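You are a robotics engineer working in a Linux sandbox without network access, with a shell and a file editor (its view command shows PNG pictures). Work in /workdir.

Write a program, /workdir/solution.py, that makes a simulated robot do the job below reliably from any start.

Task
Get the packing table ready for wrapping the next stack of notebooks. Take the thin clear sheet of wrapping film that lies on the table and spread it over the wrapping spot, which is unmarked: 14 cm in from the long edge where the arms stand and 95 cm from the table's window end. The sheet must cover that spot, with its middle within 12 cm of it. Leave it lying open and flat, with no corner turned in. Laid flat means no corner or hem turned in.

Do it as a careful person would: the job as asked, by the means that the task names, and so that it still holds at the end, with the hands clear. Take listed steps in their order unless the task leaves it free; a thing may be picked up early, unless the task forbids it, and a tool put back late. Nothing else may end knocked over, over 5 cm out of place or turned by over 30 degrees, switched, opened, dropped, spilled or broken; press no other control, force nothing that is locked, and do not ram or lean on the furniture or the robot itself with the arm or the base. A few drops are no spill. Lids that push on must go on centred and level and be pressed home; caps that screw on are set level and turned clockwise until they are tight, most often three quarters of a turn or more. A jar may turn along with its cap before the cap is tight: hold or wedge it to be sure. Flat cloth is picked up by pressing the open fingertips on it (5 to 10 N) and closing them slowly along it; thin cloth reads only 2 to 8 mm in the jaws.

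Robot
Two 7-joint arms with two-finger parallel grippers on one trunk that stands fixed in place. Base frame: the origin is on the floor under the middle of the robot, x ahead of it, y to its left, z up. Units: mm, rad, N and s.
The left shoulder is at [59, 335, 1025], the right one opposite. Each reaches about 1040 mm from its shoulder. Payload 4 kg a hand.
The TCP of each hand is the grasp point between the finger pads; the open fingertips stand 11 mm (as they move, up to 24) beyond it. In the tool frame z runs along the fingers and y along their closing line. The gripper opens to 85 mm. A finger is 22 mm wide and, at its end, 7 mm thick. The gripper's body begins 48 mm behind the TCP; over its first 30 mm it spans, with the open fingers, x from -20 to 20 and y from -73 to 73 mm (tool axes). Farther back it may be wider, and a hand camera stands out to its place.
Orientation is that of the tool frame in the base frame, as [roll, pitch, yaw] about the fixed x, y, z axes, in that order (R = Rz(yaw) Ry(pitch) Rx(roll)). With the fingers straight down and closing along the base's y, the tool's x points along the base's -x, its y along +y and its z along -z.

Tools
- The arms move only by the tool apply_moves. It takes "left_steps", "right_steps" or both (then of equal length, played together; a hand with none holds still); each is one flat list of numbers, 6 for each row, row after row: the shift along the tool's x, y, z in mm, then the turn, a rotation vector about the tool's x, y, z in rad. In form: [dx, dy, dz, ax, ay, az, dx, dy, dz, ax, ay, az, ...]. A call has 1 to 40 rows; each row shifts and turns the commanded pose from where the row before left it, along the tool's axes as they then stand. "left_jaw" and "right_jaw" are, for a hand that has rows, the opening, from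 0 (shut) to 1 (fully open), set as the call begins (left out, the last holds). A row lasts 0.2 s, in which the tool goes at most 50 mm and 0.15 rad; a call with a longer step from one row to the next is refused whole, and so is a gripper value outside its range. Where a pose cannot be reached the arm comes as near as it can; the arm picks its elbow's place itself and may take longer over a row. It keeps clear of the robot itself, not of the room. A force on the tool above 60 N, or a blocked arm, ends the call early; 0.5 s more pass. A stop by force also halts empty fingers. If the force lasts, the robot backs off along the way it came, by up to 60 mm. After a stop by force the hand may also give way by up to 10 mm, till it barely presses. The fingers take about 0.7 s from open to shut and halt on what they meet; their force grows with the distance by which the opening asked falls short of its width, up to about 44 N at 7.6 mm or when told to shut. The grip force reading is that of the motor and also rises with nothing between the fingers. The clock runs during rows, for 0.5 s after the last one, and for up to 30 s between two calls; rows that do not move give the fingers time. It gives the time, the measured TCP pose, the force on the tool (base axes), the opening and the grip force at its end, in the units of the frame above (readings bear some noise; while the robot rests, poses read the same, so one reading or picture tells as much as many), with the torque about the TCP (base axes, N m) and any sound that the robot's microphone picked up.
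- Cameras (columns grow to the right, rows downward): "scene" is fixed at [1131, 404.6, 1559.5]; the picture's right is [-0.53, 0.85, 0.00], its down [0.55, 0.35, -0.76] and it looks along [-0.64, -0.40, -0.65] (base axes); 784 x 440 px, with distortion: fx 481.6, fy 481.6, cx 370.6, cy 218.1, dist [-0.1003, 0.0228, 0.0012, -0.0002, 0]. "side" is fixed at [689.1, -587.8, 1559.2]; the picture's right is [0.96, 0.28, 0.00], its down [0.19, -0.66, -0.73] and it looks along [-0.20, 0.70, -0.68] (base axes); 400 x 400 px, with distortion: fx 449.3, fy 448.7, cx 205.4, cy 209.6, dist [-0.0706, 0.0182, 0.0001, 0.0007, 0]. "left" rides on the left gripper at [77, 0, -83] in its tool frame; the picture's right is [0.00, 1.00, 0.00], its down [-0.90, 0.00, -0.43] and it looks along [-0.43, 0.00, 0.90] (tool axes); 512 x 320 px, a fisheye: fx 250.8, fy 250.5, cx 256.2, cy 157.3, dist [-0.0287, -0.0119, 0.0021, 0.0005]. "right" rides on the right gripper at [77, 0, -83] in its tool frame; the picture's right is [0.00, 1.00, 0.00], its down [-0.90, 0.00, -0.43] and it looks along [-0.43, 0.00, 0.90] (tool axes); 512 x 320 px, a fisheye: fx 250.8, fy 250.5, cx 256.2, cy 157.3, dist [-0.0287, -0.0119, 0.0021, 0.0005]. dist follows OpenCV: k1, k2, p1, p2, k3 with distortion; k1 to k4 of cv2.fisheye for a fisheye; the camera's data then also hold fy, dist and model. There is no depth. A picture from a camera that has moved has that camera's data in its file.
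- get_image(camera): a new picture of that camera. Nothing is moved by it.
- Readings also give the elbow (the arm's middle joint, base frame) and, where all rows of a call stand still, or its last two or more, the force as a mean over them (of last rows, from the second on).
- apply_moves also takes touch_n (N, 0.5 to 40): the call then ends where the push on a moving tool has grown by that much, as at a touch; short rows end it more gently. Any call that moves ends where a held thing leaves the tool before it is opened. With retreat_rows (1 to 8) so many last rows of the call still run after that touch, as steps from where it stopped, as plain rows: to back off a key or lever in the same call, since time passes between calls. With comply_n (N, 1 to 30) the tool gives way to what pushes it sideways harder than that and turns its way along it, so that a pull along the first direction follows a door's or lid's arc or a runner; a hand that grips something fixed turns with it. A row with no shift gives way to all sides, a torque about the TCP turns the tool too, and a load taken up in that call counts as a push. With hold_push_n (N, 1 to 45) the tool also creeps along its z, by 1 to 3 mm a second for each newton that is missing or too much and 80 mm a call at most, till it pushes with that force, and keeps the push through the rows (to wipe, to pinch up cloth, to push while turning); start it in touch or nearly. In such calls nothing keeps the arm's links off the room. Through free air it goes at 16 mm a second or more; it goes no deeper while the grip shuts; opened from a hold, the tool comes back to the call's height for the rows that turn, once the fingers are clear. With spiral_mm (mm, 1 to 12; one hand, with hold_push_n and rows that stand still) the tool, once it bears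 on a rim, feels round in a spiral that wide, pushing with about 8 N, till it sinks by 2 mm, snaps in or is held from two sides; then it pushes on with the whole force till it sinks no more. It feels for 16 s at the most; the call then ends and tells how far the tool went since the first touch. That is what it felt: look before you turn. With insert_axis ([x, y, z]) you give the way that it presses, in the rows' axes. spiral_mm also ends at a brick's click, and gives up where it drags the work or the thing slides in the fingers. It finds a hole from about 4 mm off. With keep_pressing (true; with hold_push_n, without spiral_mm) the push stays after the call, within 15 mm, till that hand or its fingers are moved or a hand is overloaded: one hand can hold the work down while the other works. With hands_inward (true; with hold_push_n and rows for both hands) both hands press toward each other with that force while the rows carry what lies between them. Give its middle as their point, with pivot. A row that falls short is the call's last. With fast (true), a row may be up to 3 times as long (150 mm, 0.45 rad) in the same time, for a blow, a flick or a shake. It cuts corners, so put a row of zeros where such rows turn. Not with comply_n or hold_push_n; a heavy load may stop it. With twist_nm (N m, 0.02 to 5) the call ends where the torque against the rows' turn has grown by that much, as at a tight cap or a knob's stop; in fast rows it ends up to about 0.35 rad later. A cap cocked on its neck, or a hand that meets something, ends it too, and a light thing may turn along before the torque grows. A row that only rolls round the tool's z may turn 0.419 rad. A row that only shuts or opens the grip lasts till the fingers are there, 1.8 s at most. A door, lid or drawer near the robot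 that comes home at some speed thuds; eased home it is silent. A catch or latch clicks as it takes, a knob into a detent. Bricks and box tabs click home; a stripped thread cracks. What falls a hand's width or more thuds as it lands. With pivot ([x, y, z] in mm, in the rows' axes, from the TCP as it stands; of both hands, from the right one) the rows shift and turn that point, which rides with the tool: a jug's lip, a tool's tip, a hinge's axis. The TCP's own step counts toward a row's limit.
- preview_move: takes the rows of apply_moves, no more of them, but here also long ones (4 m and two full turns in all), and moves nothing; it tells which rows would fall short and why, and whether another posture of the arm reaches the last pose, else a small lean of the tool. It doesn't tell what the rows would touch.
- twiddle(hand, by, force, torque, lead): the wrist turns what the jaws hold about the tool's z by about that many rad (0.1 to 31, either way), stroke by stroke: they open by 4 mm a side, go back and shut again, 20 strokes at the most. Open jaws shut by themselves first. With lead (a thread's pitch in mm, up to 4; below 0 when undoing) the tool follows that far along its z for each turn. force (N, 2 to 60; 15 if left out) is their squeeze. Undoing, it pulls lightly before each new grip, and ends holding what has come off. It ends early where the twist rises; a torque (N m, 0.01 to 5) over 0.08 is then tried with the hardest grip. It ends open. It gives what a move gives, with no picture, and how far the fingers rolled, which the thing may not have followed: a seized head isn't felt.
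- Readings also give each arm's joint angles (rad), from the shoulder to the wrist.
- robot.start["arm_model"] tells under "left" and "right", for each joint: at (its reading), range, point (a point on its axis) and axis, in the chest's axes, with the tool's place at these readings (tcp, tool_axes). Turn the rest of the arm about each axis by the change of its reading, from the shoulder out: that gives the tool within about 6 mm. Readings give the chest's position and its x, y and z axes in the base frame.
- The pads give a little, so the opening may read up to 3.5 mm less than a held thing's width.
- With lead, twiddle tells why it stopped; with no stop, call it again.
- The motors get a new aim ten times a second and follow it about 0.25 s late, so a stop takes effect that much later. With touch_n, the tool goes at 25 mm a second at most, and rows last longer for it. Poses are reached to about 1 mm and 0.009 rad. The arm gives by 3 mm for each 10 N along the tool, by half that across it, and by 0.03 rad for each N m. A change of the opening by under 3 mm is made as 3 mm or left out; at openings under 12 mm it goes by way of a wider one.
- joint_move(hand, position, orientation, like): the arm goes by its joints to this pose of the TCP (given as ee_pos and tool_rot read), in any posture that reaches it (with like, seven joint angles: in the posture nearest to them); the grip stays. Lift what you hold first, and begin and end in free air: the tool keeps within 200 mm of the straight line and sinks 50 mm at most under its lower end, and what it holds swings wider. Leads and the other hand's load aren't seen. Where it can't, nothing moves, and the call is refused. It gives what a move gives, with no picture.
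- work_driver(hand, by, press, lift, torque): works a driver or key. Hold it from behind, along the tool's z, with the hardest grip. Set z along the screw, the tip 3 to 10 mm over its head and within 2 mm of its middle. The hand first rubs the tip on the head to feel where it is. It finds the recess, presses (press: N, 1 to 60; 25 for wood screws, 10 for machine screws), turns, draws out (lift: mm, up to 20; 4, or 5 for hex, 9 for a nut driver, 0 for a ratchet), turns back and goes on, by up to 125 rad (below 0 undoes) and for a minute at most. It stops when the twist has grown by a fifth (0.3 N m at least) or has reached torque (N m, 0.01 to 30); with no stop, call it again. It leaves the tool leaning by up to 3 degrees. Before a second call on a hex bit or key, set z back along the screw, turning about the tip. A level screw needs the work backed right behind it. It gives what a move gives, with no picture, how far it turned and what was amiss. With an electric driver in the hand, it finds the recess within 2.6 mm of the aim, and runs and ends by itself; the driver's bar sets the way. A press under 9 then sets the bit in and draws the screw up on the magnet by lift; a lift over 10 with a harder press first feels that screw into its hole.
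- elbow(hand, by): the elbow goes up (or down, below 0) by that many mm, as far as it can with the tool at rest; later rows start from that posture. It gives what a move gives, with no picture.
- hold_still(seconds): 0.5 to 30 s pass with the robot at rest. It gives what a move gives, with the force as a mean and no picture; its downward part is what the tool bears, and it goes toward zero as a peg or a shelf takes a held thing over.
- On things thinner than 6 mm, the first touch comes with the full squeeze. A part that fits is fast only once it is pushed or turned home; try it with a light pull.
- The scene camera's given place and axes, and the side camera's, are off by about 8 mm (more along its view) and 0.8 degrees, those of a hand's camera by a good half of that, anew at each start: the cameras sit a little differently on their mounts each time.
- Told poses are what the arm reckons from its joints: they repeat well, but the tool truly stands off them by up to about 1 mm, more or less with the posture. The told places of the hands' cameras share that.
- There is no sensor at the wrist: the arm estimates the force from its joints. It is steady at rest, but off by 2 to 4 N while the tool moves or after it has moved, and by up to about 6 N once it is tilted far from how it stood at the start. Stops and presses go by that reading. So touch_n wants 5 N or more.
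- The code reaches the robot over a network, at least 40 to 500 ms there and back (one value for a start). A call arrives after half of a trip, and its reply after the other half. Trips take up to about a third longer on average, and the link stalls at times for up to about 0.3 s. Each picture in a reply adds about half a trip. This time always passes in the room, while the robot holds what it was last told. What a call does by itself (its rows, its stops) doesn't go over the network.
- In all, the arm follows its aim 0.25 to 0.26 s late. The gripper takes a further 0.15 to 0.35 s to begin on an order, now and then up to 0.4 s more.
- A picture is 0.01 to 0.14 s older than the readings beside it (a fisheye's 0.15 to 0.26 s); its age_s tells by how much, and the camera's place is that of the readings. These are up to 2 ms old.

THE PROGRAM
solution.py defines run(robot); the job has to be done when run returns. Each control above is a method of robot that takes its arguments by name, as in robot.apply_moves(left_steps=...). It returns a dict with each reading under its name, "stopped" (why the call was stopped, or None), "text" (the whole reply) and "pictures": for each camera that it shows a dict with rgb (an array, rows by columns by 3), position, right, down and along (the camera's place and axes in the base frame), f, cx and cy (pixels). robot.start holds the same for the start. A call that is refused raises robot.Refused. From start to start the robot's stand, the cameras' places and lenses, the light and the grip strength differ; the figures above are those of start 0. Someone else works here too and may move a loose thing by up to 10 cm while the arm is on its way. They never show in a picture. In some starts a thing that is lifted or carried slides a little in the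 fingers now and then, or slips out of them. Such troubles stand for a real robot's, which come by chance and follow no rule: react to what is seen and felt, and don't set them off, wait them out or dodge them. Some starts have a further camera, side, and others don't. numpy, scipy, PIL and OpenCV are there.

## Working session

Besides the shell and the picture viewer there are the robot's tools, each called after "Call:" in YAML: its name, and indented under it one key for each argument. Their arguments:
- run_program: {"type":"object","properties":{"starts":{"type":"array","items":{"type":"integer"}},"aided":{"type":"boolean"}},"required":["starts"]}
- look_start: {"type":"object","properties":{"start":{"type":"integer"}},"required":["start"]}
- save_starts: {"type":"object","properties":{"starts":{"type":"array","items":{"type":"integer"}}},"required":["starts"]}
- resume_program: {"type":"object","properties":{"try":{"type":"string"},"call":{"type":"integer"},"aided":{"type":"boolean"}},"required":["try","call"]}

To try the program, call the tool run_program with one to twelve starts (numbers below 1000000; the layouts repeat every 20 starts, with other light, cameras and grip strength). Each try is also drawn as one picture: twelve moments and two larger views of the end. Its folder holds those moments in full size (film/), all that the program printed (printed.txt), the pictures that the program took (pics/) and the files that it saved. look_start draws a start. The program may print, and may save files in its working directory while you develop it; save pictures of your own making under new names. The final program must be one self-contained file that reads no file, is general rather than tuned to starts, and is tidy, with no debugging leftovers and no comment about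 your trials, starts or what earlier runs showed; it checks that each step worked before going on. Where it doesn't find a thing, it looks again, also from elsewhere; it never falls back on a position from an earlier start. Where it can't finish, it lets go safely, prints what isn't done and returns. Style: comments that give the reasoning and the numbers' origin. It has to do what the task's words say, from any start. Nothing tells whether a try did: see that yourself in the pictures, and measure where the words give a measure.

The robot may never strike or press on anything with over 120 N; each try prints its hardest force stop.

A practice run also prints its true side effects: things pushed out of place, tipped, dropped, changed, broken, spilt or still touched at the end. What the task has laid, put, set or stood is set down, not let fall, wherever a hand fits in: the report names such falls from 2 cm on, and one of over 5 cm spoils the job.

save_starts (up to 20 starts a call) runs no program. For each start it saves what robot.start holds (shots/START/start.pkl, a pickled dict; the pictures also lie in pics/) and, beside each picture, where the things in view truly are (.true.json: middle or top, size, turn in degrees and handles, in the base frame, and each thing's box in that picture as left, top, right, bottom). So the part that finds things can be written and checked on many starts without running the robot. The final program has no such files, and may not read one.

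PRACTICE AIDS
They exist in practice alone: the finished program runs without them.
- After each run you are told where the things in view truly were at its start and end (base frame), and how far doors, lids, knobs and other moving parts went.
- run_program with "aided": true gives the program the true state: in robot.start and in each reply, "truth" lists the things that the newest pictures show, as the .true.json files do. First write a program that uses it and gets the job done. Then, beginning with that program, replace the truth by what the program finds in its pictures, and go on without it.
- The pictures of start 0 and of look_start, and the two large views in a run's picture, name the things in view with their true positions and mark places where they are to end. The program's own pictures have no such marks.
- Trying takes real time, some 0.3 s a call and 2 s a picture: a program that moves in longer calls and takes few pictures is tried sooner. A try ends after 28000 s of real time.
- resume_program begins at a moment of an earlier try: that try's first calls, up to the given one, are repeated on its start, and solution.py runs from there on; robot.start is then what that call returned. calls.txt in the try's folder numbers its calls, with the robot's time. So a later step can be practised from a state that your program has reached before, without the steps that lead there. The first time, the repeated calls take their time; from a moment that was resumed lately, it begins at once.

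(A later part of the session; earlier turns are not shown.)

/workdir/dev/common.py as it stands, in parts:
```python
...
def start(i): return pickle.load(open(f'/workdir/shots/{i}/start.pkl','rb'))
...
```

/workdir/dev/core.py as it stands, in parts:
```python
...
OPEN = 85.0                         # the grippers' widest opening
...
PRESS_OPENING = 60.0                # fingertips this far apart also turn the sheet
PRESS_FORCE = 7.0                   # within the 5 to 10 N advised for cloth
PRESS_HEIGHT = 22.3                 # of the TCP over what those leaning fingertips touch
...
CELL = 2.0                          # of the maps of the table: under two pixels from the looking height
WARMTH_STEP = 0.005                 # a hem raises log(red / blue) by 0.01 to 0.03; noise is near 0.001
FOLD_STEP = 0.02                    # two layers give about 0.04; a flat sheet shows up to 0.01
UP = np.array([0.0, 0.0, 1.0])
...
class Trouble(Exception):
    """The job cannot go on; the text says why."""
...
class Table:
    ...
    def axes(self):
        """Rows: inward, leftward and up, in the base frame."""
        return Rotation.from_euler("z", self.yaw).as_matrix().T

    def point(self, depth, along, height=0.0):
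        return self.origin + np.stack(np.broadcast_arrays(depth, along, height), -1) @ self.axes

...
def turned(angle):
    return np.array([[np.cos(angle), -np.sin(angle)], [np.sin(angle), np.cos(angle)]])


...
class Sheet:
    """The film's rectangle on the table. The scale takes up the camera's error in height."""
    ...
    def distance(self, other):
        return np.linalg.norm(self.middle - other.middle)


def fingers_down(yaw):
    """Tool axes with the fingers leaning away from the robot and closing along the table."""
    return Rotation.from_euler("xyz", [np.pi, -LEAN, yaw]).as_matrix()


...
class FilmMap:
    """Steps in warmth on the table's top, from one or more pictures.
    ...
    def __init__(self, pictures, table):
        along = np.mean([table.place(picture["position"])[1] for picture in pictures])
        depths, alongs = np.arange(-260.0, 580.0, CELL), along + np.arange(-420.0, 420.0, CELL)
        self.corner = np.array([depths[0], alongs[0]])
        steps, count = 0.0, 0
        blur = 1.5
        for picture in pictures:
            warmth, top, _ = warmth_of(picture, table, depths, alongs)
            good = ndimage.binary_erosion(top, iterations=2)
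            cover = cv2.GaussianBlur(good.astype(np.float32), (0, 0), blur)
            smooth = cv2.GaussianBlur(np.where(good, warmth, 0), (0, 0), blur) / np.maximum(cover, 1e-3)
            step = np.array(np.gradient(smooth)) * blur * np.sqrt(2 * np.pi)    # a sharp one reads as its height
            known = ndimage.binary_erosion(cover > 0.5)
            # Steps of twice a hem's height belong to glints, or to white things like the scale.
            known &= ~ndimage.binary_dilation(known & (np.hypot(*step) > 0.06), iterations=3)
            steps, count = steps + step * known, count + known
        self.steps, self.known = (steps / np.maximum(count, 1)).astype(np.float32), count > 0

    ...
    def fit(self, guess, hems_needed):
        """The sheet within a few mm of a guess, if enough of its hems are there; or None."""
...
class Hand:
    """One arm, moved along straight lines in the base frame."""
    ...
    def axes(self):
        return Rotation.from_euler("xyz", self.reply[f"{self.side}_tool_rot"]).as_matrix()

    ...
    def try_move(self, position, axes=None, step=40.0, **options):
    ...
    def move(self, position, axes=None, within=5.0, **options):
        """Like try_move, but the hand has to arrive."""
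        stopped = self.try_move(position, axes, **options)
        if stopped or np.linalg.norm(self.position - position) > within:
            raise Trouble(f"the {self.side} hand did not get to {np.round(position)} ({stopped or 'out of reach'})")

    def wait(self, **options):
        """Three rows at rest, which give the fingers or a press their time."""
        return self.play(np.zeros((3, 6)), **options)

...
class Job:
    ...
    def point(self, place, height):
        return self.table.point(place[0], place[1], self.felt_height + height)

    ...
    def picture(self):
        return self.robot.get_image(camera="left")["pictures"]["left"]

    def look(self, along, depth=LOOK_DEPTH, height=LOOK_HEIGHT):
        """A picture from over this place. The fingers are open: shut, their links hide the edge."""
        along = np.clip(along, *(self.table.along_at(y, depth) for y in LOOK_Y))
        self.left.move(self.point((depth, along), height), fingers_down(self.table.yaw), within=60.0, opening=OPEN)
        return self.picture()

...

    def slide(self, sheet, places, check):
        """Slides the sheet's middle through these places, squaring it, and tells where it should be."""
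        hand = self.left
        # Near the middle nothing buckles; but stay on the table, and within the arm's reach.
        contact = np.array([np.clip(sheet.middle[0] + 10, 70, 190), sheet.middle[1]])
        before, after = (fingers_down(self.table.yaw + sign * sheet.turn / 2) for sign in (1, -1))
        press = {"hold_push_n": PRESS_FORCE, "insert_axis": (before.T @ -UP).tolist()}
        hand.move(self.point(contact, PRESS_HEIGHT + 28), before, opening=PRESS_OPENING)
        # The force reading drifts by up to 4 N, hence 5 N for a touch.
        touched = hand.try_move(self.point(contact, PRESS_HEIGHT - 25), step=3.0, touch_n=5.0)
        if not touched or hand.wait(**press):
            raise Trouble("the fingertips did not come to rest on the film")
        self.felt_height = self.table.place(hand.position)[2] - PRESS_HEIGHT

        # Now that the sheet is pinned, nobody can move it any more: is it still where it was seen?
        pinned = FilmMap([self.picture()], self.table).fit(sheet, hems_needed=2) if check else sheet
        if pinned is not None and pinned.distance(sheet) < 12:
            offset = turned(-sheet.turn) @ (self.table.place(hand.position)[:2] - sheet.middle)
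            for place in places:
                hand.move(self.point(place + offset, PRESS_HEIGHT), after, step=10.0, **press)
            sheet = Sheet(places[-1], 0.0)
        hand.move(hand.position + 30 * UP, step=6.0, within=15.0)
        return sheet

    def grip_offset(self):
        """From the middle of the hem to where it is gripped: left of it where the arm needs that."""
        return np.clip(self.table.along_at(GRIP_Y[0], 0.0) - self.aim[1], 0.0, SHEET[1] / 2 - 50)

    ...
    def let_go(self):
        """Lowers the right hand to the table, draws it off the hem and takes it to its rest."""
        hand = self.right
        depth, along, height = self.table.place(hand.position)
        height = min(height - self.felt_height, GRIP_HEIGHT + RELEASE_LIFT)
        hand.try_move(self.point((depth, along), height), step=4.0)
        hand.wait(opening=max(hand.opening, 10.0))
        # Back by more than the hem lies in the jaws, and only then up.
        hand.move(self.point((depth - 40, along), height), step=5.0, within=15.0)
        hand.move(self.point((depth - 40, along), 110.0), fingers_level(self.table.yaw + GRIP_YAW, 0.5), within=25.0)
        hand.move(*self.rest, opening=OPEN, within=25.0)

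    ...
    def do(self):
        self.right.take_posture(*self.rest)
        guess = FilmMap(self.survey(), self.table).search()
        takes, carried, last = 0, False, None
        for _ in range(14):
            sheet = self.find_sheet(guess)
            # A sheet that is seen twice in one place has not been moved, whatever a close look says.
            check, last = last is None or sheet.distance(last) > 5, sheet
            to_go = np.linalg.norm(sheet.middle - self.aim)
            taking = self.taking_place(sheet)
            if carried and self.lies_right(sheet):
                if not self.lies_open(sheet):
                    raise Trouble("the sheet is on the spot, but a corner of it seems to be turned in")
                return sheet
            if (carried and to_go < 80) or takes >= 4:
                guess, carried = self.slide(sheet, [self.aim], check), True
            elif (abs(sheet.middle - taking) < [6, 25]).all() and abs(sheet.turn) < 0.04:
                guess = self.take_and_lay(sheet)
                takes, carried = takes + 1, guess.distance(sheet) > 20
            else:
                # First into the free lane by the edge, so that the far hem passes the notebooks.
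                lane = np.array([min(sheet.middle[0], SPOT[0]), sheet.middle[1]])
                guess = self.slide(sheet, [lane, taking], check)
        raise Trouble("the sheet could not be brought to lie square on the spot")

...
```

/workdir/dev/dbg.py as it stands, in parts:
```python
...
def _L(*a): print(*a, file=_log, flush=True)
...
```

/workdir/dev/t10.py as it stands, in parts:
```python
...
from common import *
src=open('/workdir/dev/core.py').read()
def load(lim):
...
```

```bash
cd /workdir; python - <<'E'
s=open('dev/core.py').read()
def rep(a,b):
    global s
    assert s.count(a)==1,(s.count(a),a); s=s.replace(a,b)
rep("> 0.06), iterations=3","> 0.07), iterations=3")
rep("# Steps of twice a hem's height belong","# Steps well over any hem's height belong")
rep("by 0.01 to 0.03; noise","by 0.01 to 0.045; noise")
a=s.index('    def slide('); b=s.index('    def grip_offset')
s=s[:a]+'''    def slide(self, sheet, places, check):
        """Slides the sheet's middle through these places, squaring it. Tells where it should now be."""
        hand = self.left
        # Near the middle nothing buckles; but stay on the table, and within the arm's reach.
        contact = np.array([np.clip(sheet.middle[0] + 10, 70, 190), sheet.middle[1]])
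        before, after = (fingers_down(self.table.yaw + sign * sheet.turn / 2) for sign in (1, -1))
        press = {"hold_push_n": PRESS_FORCE, "insert_axis": (before.T @ -UP).tolist()}
        # The camera may misjudge the top's height by 20 mm, and the force reading drifts by up to 4 N.
        hand.move(self.point(contact, PRESS_HEIGHT + 45), before, opening=PRESS_OPENING)
        touched = hand.try_move(self.point(contact, PRESS_HEIGHT - 35), step=3.0, touch_n=5.0)
        if not touched or hand.wait(**press):
            raise Trouble("the fingertips did not come to rest on the film")

        # Someone may have moved the sheet since it was seen; now it is pinned, so look once more.
        pinned = FilmMap([self.picture()], self.table).fit(sheet, hems_needed=2) if check else sheet
        if pinned is not None and pinned.distance(sheet) < 12:
            depth, along, height = self.table.place(hand.position)
            offset = turned(-sheet.turn) @ ([depth, along] - sheet.middle)
            for place in places:
                hand.move(self.table.point(*(place + offset), height), after, step=10.0, within=10.0, **press)
            sheet = Sheet(places[-1], 0.0)
        self.felt_height = self.table.place(hand.position)[2] - PRESS_HEIGHT
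        hand.move(hand.position + 30 * UP, step=6.0, within=15.0)   # the arm's give takes back some mm
        return sheet

'''+s[b:]
rep("        hand.wait(opening=max(hand.opening, 10.0))\n","        hand.wait(opening=10.0 if hand.opening < 15 else OPEN)     # wide only off the table, on a miss\n")
rep("        for _ in range(14):\n","        for look in range(14):\n")
rep("            elif (abs(sheet.middle - taking) < [6, 25]).all() and abs(sheet.turn) < 0.04:\n",
"            # The first step is always a slide, as that also feels the top's height for the grip.\n            elif look > 0 and (abs(sheet.middle - taking) < [6, 25]).all() and abs(sheet.turn) < 0.04:\n")
open('dev/core.py','w').write(s)
E
python - <<'E'
import sys; sys.path.insert(0,'/workdir/dev')
from common import *
keys={tuple(start(i)['left_ee_pos']):n for i,n in ((21,'inward'),(22,'outward'),(23,'before_grip'),(24,'slip_mid'),(25,'slip_lift'),(33,'after_lay'),(28,'left'),(35,'inward'),(29,'slip_late'))}
open('/workdir/dev/inj.py','w').write('''
# ---- dev fault injection
_KEYS=%r
_st={'n':0,'done':False}
def _secret(job,sheet,d,turn):
    felt=job.felt_height; _L('>>> moving film',d,turn)
    job.slide(Sheet(sheet.middle,-turn),[sheet.middle+d],False); job.felt_height=felt
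    job.look(sheet.middle[1]+110); _st['done']=True
_find=Job.find_sheet
def _find2(job,guess):
    sc=_KEYS.get(tuple(job.robot.start['left_ee_pos'])); _st['sc']=sc; _st['n']+=1
    if sc=='after_lay' and _st['n']==3: _secret(job,guess,np.array([-30.,90.]),-0.15)
    sheet=_find(job,guess)
    if _st['n']==1:
        if sc=='inward': _secret(job,sheet,np.array([80.,60.]),0.25)
        if sc=='outward': _secret(job,sheet,np.array([-95.,-20.]),-0.1)
        if sc=='left': _secret(job,sheet,np.array([-10.,100.]),0.0)
    if _st['n']==2 and sc=='before_grip': _secret(job,sheet,np.array([50.,60.]),0.0)
    return sheet
Job.find_sheet=_find2
_try=Hand.try_move
def _try2(h,position,axes=None,step=40.0,**k):
    sc=_st.get('sc')
    if h.side=='right' and not _st['done'] and h.opening<8 and (sc,step) in (('slip_mid',12.0),('slip_late',12.0),('slip_lift',5.0)):
        _st['done']=True; _L('>>> slip')
        _try(h,h.position+(position-h.position)*{'slip_mid':0.4,'slip_late':0.85,'slip_lift':0.9}[sc],axes,step=step)
        p=h.position; h.wait(opening=10.0); _try(h,p-35*h.axes[:,2]*[1,1,0],step=8); h.wait(opening=0.0); _try(h,p,step=8)
        return 'the held thing left the tool'
    return _try(h,position,axes,step=step,**k)
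Hand.try_move=_try2
'''%keys)
E
cat dev/core.py dev/dbg.py dev/inj.py > solution.py
```

```text
(no output)
```

Call:
run_program:
  starts: [35,22,23,24]

```text
start 35: the program ran to its end; ended at 122 s after 60 calls; force stops 0; side effects: none; picture: runs/018_start35/film.png
truly, at the start (base frame, mm): wrapping film sheet middle [735.0, 361.0, 900.0], its own corners [[614.0, 533.0, 900.0], [600.0, 199.0, 900.0], [856.0, 189.0, 900.0], [869.0, 523.0, 900.0]], 100% lying open; wrapping spot top [709.0, -33.0, 900.0], turned -90.0 degrees; notebook cover middle [706.0, -366.0, 995.0], turned to -0.0 degrees (shut 0.0, open 185.0); spiral notebook middle [704.0, -366.0, 991.0], turned 179.0 degrees; notebook cover middle [706.0, -365.0, 979.0], turned to -0.0 degrees (shut 0.0, open 185.0); spiral notebook middle [704.0, -365.0, 975.0], turned 179.0 degrees; notebook cover middle [713.0, -366.0, 987.0], turned to -0.0 degrees (shut 0.0, open 185.0); spiral notebook middle [715.0, -366.0, 983.0], turned 180.0 degrees; notebook cover middle [711.0, -345.0, 947.0], turned to -0.0 degrees (shut 0.0, open 185.0); notebook cover middle [706.0, -364.0, 963.0], turned to -0.0 degrees (shut 0.0, open 185.0); spiral notebook middle [704.0, -363.0, 959.0], turned 179.0 degrees; spiral notebook middle [710.0, -364.0, 967.0], turned 179.0 degrees; spiral notebook middle [711.0, -347.0, 943.0], turned 85.0 degrees; notebook cover middle [710.0, -348.0, 939.0], turned to -0.0 degrees (shut 0.0, open 185.0); notebook cover middle [709.0, -364.0, 955.0], turned to -0.0 degrees (shut 0.0, open 185.0); spiral notebook middle [710.0, -346.0, 935.0], turned 84.0 degrees
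truly, at the end (base frame, mm): wrapping film sheet middle [708.0, -27.0, 900.0], its own corners [[583.0, 143.0, 900.0], [577.0, -191.0, 900.0], [833.0, -196.0, 900.0], [839.0, 138.0, 900.0]], 100% lying open; wrapping spot top [709.0, -33.0, 900.0], turned -90.0 degrees; spiral notebook middle [704.0, -366.0, 991.0], turned 179.0 degrees; notebook cover middle [706.0, -366.0, 995.0], turned to -0.0 degrees (shut 0.0, open 185.0); spiral notebook middle [704.0, -365.0, 975.0], turned 179.0 degrees; notebook cover middle [706.0, -365.0, 979.0], turned to -0.0 degrees (shut 0.0, open 185.0); notebook cover middle [711.0, -345.0, 947.0], turned to -0.0 degrees (shut 0.0, open 185.0); spiral notebook middle [704.0, -363.0, 959.0], turned 179.0 degrees; notebook cover middle [706.0, -364.0, 963.0], turned to -0.0 degrees (shut 0.0, open 185.0); notebook cover middle [709.0, -364.0, 971.0], turned to -0.0 degrees (shut 0.0, open 185.0); spiral notebook middle [711.0, -347.0, 943.0], turned 85.0 degrees; notebook cover middle [713.0, -366.0, 987.0], turned to -0.0 degrees (shut 0.0, open 185.0); notebook cover middle [710.0, -348.0, 939.0], turned to -0.0 degrees (shut 0.0, open 185.0); spiral notebook middle [710.0, -364.0, 967.0], turned 179.0 degrees; spiral notebook middle [710.0, -346.0, 935.0], turned 84.0 degrees; spiral notebook middle [715.0, -366.0, 983.0], turned 180.0 degrees
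truly, parts that move: notebook cover turns from 0 (shut) to 185 (open) degrees: -0 at the start, -0 to -0 on the way, -0 at the end; notebook cover turns from 0 (shut) to 185 (open) degrees: -0 at the start, -0 to -0 on the way, -0 at the end; notebook cover turns from 0 (shut) to 185 (open) degrees: -0 at the start, -0 to -0 on the way, -0 at the end; notebook cover turns from 0 (shut) to 185 (open) degrees: -0 at the start, -0 to -0 on the way, -0 at the end; notebook cover turns from 0 (shut) to 185 (open) degrees: -0 at the start, -0 to -0 on the way, -0 at the end; notebook cover turns from 0 (shut) to 185 (open) degrees: -0 at the start, -0 to -0 on the way, -0 at the end; notebook cover turns from 0 (shut) to 185 (open) degrees: -0 at the start, -0 to -0 on the way, -0 at the end; notebook cover turns from 0 (shut) to 185 (open) degrees: -0 at the start, -0 to -0 on the way, -0 at the end
The sheet lies open and flat, its middle 4 mm from the spot.

start 22: the program ran to its end; ended at 79 s after 43 calls; force stops 0; side effects: film on the floor; picture: runs/018_start22/film.png
truly, at the start (base frame, mm): wrapping film sheet middle [661.0, 377.0, 900.0], its own corners [[535.0, 546.0, 900.0], [531.0, 212.0, 900.0], [787.0, 209.0, 900.0], [791.0, 543.0, 900.0]], 100% lying open; wrapping spot top [647.0, -17.0, 900.0], turned -88.0 degrees; notebook cover middle [655.0, -350.0, 995.0], turned to -0.0 degrees (shut 0.0, open 185.0); spiral notebook middle [653.0, -350.0, 991.0], turned -179.0 degrees; notebook cover middle [655.0, -349.0, 979.0], turned to -0.0 degrees (shut 0.0, open 185.0); spiral notebook middle [653.0, -349.0, 975.0], turned -179.0 degrees; notebook cover middle [662.0, -350.0, 987.0], turned to -0.0 degrees (shut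 0.0, open 185.0); spiral notebook middle [663.0, -350.0, 983.0], turned -179.0 degrees; notebook cover middle [659.0, -329.0, 947.0], turned to -0.0 degrees (shut 0.0, open 185.0); notebook cover middle [654.0, -348.0, 963.0], turned to -0.0 degrees (shut 0.0, open 185.0); spiral notebook middle [653.0, -348.0, 959.0], turned -179.0 degrees; spiral notebook middle [659.0, -348.0, 967.0], turned -180.0 degrees; spiral notebook middle [659.0, -330.0, 943.0], turned 87.0 degrees; notebook cover middle [658.0, -348.0, 955.0], turned to -0.0 degrees (shut 0.0, open 185.0); spiral notebook middle [659.0, -330.0, 935.0], turned 86.0 degrees; notebook cover middle [659.0, -329.0, 931.0], turned to -0.0 degrees (shut 0.0, open 185.0)
truly, at the end (base frame, mm): wrapping film sheet middle [437.0, 367.0, 26.0], its own corners [[362.0, 490.0, 18.0], [490.0, 364.0, 0.0], [403.0, 176.0, 0.0], [541.0, 400.0, 11.0]], 48% lying open; wrapping spot top [647.0, -17.0, 900.0], turned -88.0 degrees; spiral notebook middle [653.0, -350.0, 991.0], turned -179.0 degrees; notebook cover middle [655.0, -350.0, 995.0], turned to -0.0 degrees (shut 0.0, open 185.0); spiral notebook middle [653.0, -349.0, 975.0], turned -179.0 degrees; notebook cover middle [655.0, -349.0, 979.0], turned to -0.0 degrees (shut 0.0, open 185.0); notebook cover middle [659.0, -329.0, 947.0], turned to -0.0 degrees (shut 0.0, open 185.0); notebook cover middle [662.0, -350.0, 987.0], turned to -0.0 degrees (shut 0.0, open 185.0); notebook cover middle [654.0, -348.0, 963.0], turned to -0.0 degrees (shut 0.0, open 185.0); notebook cover middle [657.0, -348.0, 971.0], turned to -0.0 degrees (shut 0.0, open 185.0); spiral notebook middle [653.0, -348.0, 959.0], turned -179.0 degrees; spiral notebook middle [659.0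, -330.0, 943.0], turned 87.0 degrees; spiral notebook middle [663.0, -350.0, 983.0], turned -179.0 degrees; spiral notebook middle [659.0, -348.0, 967.0], turned -180.0 degrees; spiral notebook middle [659.0, -330.0, 935.0], turned 86.0 degrees; notebook cover middle [659.0, -329.0, 931.0], turned to -0.0 degrees (shut 0.0, open 185.0)
truly, parts that move: notebook cover turns from 0 (shut) to 185 (open) degrees: -0 at the start, -0 to -0 on the way, -0 at the end; notebook cover turns from 0 (shut) to 185 (open) degrees: -0 at the start, -0 to -0 on the way, -0 at the end; notebook cover turns from 0 (shut) to 185 (open) degrees: -0 at the start, -0 to -0 on the way, -0 at the end; notebook cover turns from 0 (shut) to 185 (open) degrees: -0 at the start, -0 to -0 on the way, -0 at the end; notebook cover turns from 0 (shut) to 185 (open) degrees: -0 at the start, -0 to -0 on the way, -0 at the end; notebook cover turns from 0 (shut) to 185 (open) degrees: -0 at the start, -0 to -0 on the way, -0 at the end; notebook cover turns from 0 (shut) to 185 (open) degrees: -0 at the start, -0 to -0 on the way, -0 at the end; bench scale tare button slides from 0 (shut) to 2 (open) mm: -0 at the start, -0 to -0 on the way, -0 at the end
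Not done: the film is not known to lie flat on the spot, because the sheet of film was not found.

start 23: the program ran to its end; ended at 146 s after 69 calls; force stops 0; side effects: none; picture: runs/018_start23/film.png
truly, at the start (base frame, mm): wrapping film sheet middle [679.0, 448.0, 900.0], its own corners [[540.0, 605.0, 900.0], [563.0, 272.0, 900.0], [819.0, 291.0, 900.0], [795.0, 624.0, 900.0]], 100% lying open; wrapping spot top [698.0, 53.0, 900.0], turned -84.0 degrees; spiral notebook middle [730.0, -277.0, 991.0], turned -174.0 degrees; notebook cover middle [732.0, -277.0, 995.0], turned to -0.0 degrees (shut 0.0, open 185.0); notebook cover middle [732.0, -276.0, 979.0], turned to -0.0 degrees (shut 0.0, open 185.0); spiral notebook middle [730.0, -276.0, 975.0], turned -174.0 degrees; notebook cover middle [739.0, -277.0, 987.0], turned to -0.0 degrees (shut 0.0, open 185.0); notebook cover middle [731.0, -275.0, 963.0], turned to -0.0 degrees (shut 0.0, open 185.0); spiral notebook middle [730.0, -275.0, 959.0], turned -175.0 degrees; notebook cover middle [734.0, -256.0, 947.0], turned to -0.0 degrees (shut 0.0, open 185.0); spiral notebook middle [741.0, -276.0, 983.0], turned -174.0 degrees; spiral notebook middle [736.0, -275.0, 967.0], turned -175.0 degrees; spiral notebook middle [734.0, -258.0, 943.0], turned 92.0 degrees
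truly, at the end (base frame, mm): wrapping film sheet middle [697.0, 57.0, 900.0], its own corners [[557.0, 214.0, 900.0], [582.0, -119.0, 900.0], [838.0, -100.0, 900.0], [813.0, 233.0, 900.0]], 100% lying open; wrapping spot top [698.0, 53.0, 900.0], turned -84.0 degrees; spiral notebook middle [730.0, -277.0, 991.0], turned -174.0 degrees; notebook cover middle [732.0, -277.0, 995.0], turned to -0.0 degrees (shut 0.0, open 185.0); spiral notebook middle [730.0, -276.0, 975.0], turned -174.0 degrees; notebook cover middle [732.0, -276.0, 979.0], turned to -0.0 degrees (shut 0.0, open 185.0); spiral notebook middle [730.0, -275.0, 959.0], turned -175.0 degrees; notebook cover middle [731.0, -275.0, 963.0], turned to -0.0 degrees (shut 0.0, open 185.0); notebook cover middle [734.0, -276.0, 971.0], turned to -0.0 degrees (shut 0.0, open 185.0); notebook cover middle [739.0, -277.0, 987.0], turned to -0.0 degrees (shut 0.0, open 185.0); notebook cover middle [734.0, -256.0, 947.0], turned to -0.0 degrees (shut 0.0, open 185.0); spiral notebook middle [734.0, -258.0, 943.0], turned 92.0 degrees; spiral notebook middle [741.0, -276.0, 983.0], turned -174.0 degrees; spiral notebook middle [736.0, -275.0, 967.0], turned -175.0 degrees; notebook cover middle [735.0, -275.0, 955.0], turned to -0.0 degrees (shut 0.0, open 185.0); spiral notebook middle [734.0, -257.0, 935.0], turned 91.0 degrees
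truly, parts that move: notebook cover turns from 0 (shut) to 185 (open) degrees: -0 at the start, -0 to -0 on the way, -0 at the end; notebook cover turns from 0 (shut) to 185 (open) degrees: -0 at the start, -0 to -0 on the way, -0 at the end; notebook cover turns from 0 (shut) to 185 (open) degrees: -0 at the start, -0 to -0 on the way, -0 at the end; notebook cover turns from 0 (shut) to 185 (open) degrees: -0 at the start, -0 to -0 on the way, -0 at the end; notebook cover turns from 0 (shut) to 185 (open) degrees: -0 at the start, -0 to -0 on the way, -0 at the end; notebook cover turns from 0 (shut) to 185 (open) degrees: -0 at the start, -0 to -0 on the way, -0 at the end; notebook cover turns from 0 (shut) to 185 (open) degrees: -0 at the start, -0 to -0 on the way, -0 at the end; notebook cover turns from 0 (shut) to 185 (open) degrees: -0 at the start, -0 to -0 on the way, -0 at the end
The sheet lies open and flat, its middle 3 mm from the spot.

start 24: the program ran to its end; ended at 121 s after 68 calls; force stops 0; side effects: none; picture: runs/018_start24/film.png
truly, at the start (base frame, mm): wrapping film sheet middle [725.0, 337.0, 900.0], its own corners [[619.0, 519.0, 900.0], [577.0, 187.0, 900.0], [831.0, 155.0, 900.0], [873.0, 487.0, 900.0]], 100% lying open; wrapping spot top [666.0, -54.0, 900.0], turned -95.0 degrees; notebook cover middle [635.0, -385.0, 995.0], turned to -0.0 degrees (shut 0.0, open 185.0); spiral notebook middle [633.0, -384.0, 991.0], turned 174.0 degrees; notebook cover middle [635.0, -384.0, 979.0], turned to -0.0 degrees (shut 0.0, open 185.0); spiral notebook middle [633.0, -383.0, 975.0], turned 174.0 degrees; notebook cover middle [641.0, -385.0, 987.0], turned to -0.0 degrees (shut 0.0, open 185.0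); notebook cover middle [637.0, -384.0, 971.0], turned to -0.0 degrees (shut 0.0, open 185.0); spiral notebook middle [643.0, -386.0, 983.0], turned 175.0 degrees; notebook cover middle [641.0, -364.0, 947.0], turned to -0.0 degrees (shut 0.0, open 185.0); notebook cover middle [634.0, -382.0, 963.0], turned to -0.0 degrees (shut 0.0, open 185.0); spiral notebook middle [633.0, -382.0, 959.0], turned 174.0 degrees; spiral notebook middle [639.0, -384.0, 967.0], turned 174.0 degrees; spiral notebook middle [641.0, -366.0, 943.0], turned 81.0 degrees; notebook cover middle [638.0, -383.0, 955.0], turned to -0.0 degrees (shut 0.0, open 185.0); spiral notebook middle [641.0, -366.0, 935.0], turned 80.0 degrees
truly, at the end (base frame, mm): wrapping film sheet middle [665.0, -50.0, 900.0], its own corners [[551.0, 127.0, 900.0], [524.0, -206.0, 900.0], [779.0, -227.0, 900.0], [806.0, 106.0, 900.0]], 100% lying open; wrapping spot top [666.0, -54.0, 900.0], turned -95.0 degrees; spiral notebook middle [633.0, -384.0, 991.0], turned 174.0 degrees; notebook cover middle [635.0, -385.0, 995.0], turned to -0.0 degrees (shut 0.0, open 185.0); spiral notebook middle [633.0, -383.0, 975.0], turned 174.0 degrees; notebook cover middle [635.0, -384.0, 979.0], turned to -0.0 degrees (shut 0.0, open 185.0); notebook cover middle [641.0, -364.0, 947.0], turned to -0.0 degrees (shut 0.0, open 185.0); notebook cover middle [641.0, -385.0, 987.0], turned to -0.0 degrees (shut 0.0, open 185.0); spiral notebook middle [641.0, -366.0, 943.0], turned 81.0 degrees; notebook cover middle [634.0, -382.0, 963.0], turned to -0.0 degrees (shut 0.0, open 185.0); spiral notebook middle [633.0, -382.0, 959.0], turned 174.0 degrees; notebook cover middle [637.0, -384.0, 971.0], turned to -0.0 degrees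 (shut 0.0, open 185.0); spiral notebook middle [643.0, -386.0, 983.0], turned 175.0 degrees; spiral notebook middle [639.0, -384.0, 967.0], turned 174.0 degrees; spiral notebook middle [641.0, -366.0, 935.0], turned 80.0 degrees; notebook cover middle [641.0, -364.0, 931.0], turned to -0.0 degrees (shut 0.0, open 185.0)
truly, parts that move: notebook cover turns from 0 (shut) to 185 (open) degrees: -0 at the start, -0 to -0 on the way, -0 at the end; notebook cover turns from 0 (shut) to 185 (open) degrees: -0 at the start, -0 to -0 on the way, -0 at the end; notebook cover turns from 0 (shut) to 185 (open) degrees: -0 at the start, -0 to -0 on the way, -0 at the end; notebook cover turns from 0 (shut) to 185 (open) degrees: -0 at the start, -0 to -0 on the way, -0 at the end; notebook cover turns from 0 (shut) to 185 (open) degrees: -0 at the start, -0 to -0 on the way, -0 at the end; notebook cover turns from 0 (shut) to 185 (open) degrees: -0 at the start, -0 to -0 on the way, -0 at the end; notebook cover turns from 0 (shut) to 185 (open) degrees: -0 at the start, -0 to -0 on the way, -0 at the end; notebook cover turns from 0 (shut) to 185 (open) degrees: -0 at the start, -0 to -0 on the way, -0 at the end
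The sheet lies open and flat, its middle 1 mm from the spot.
```

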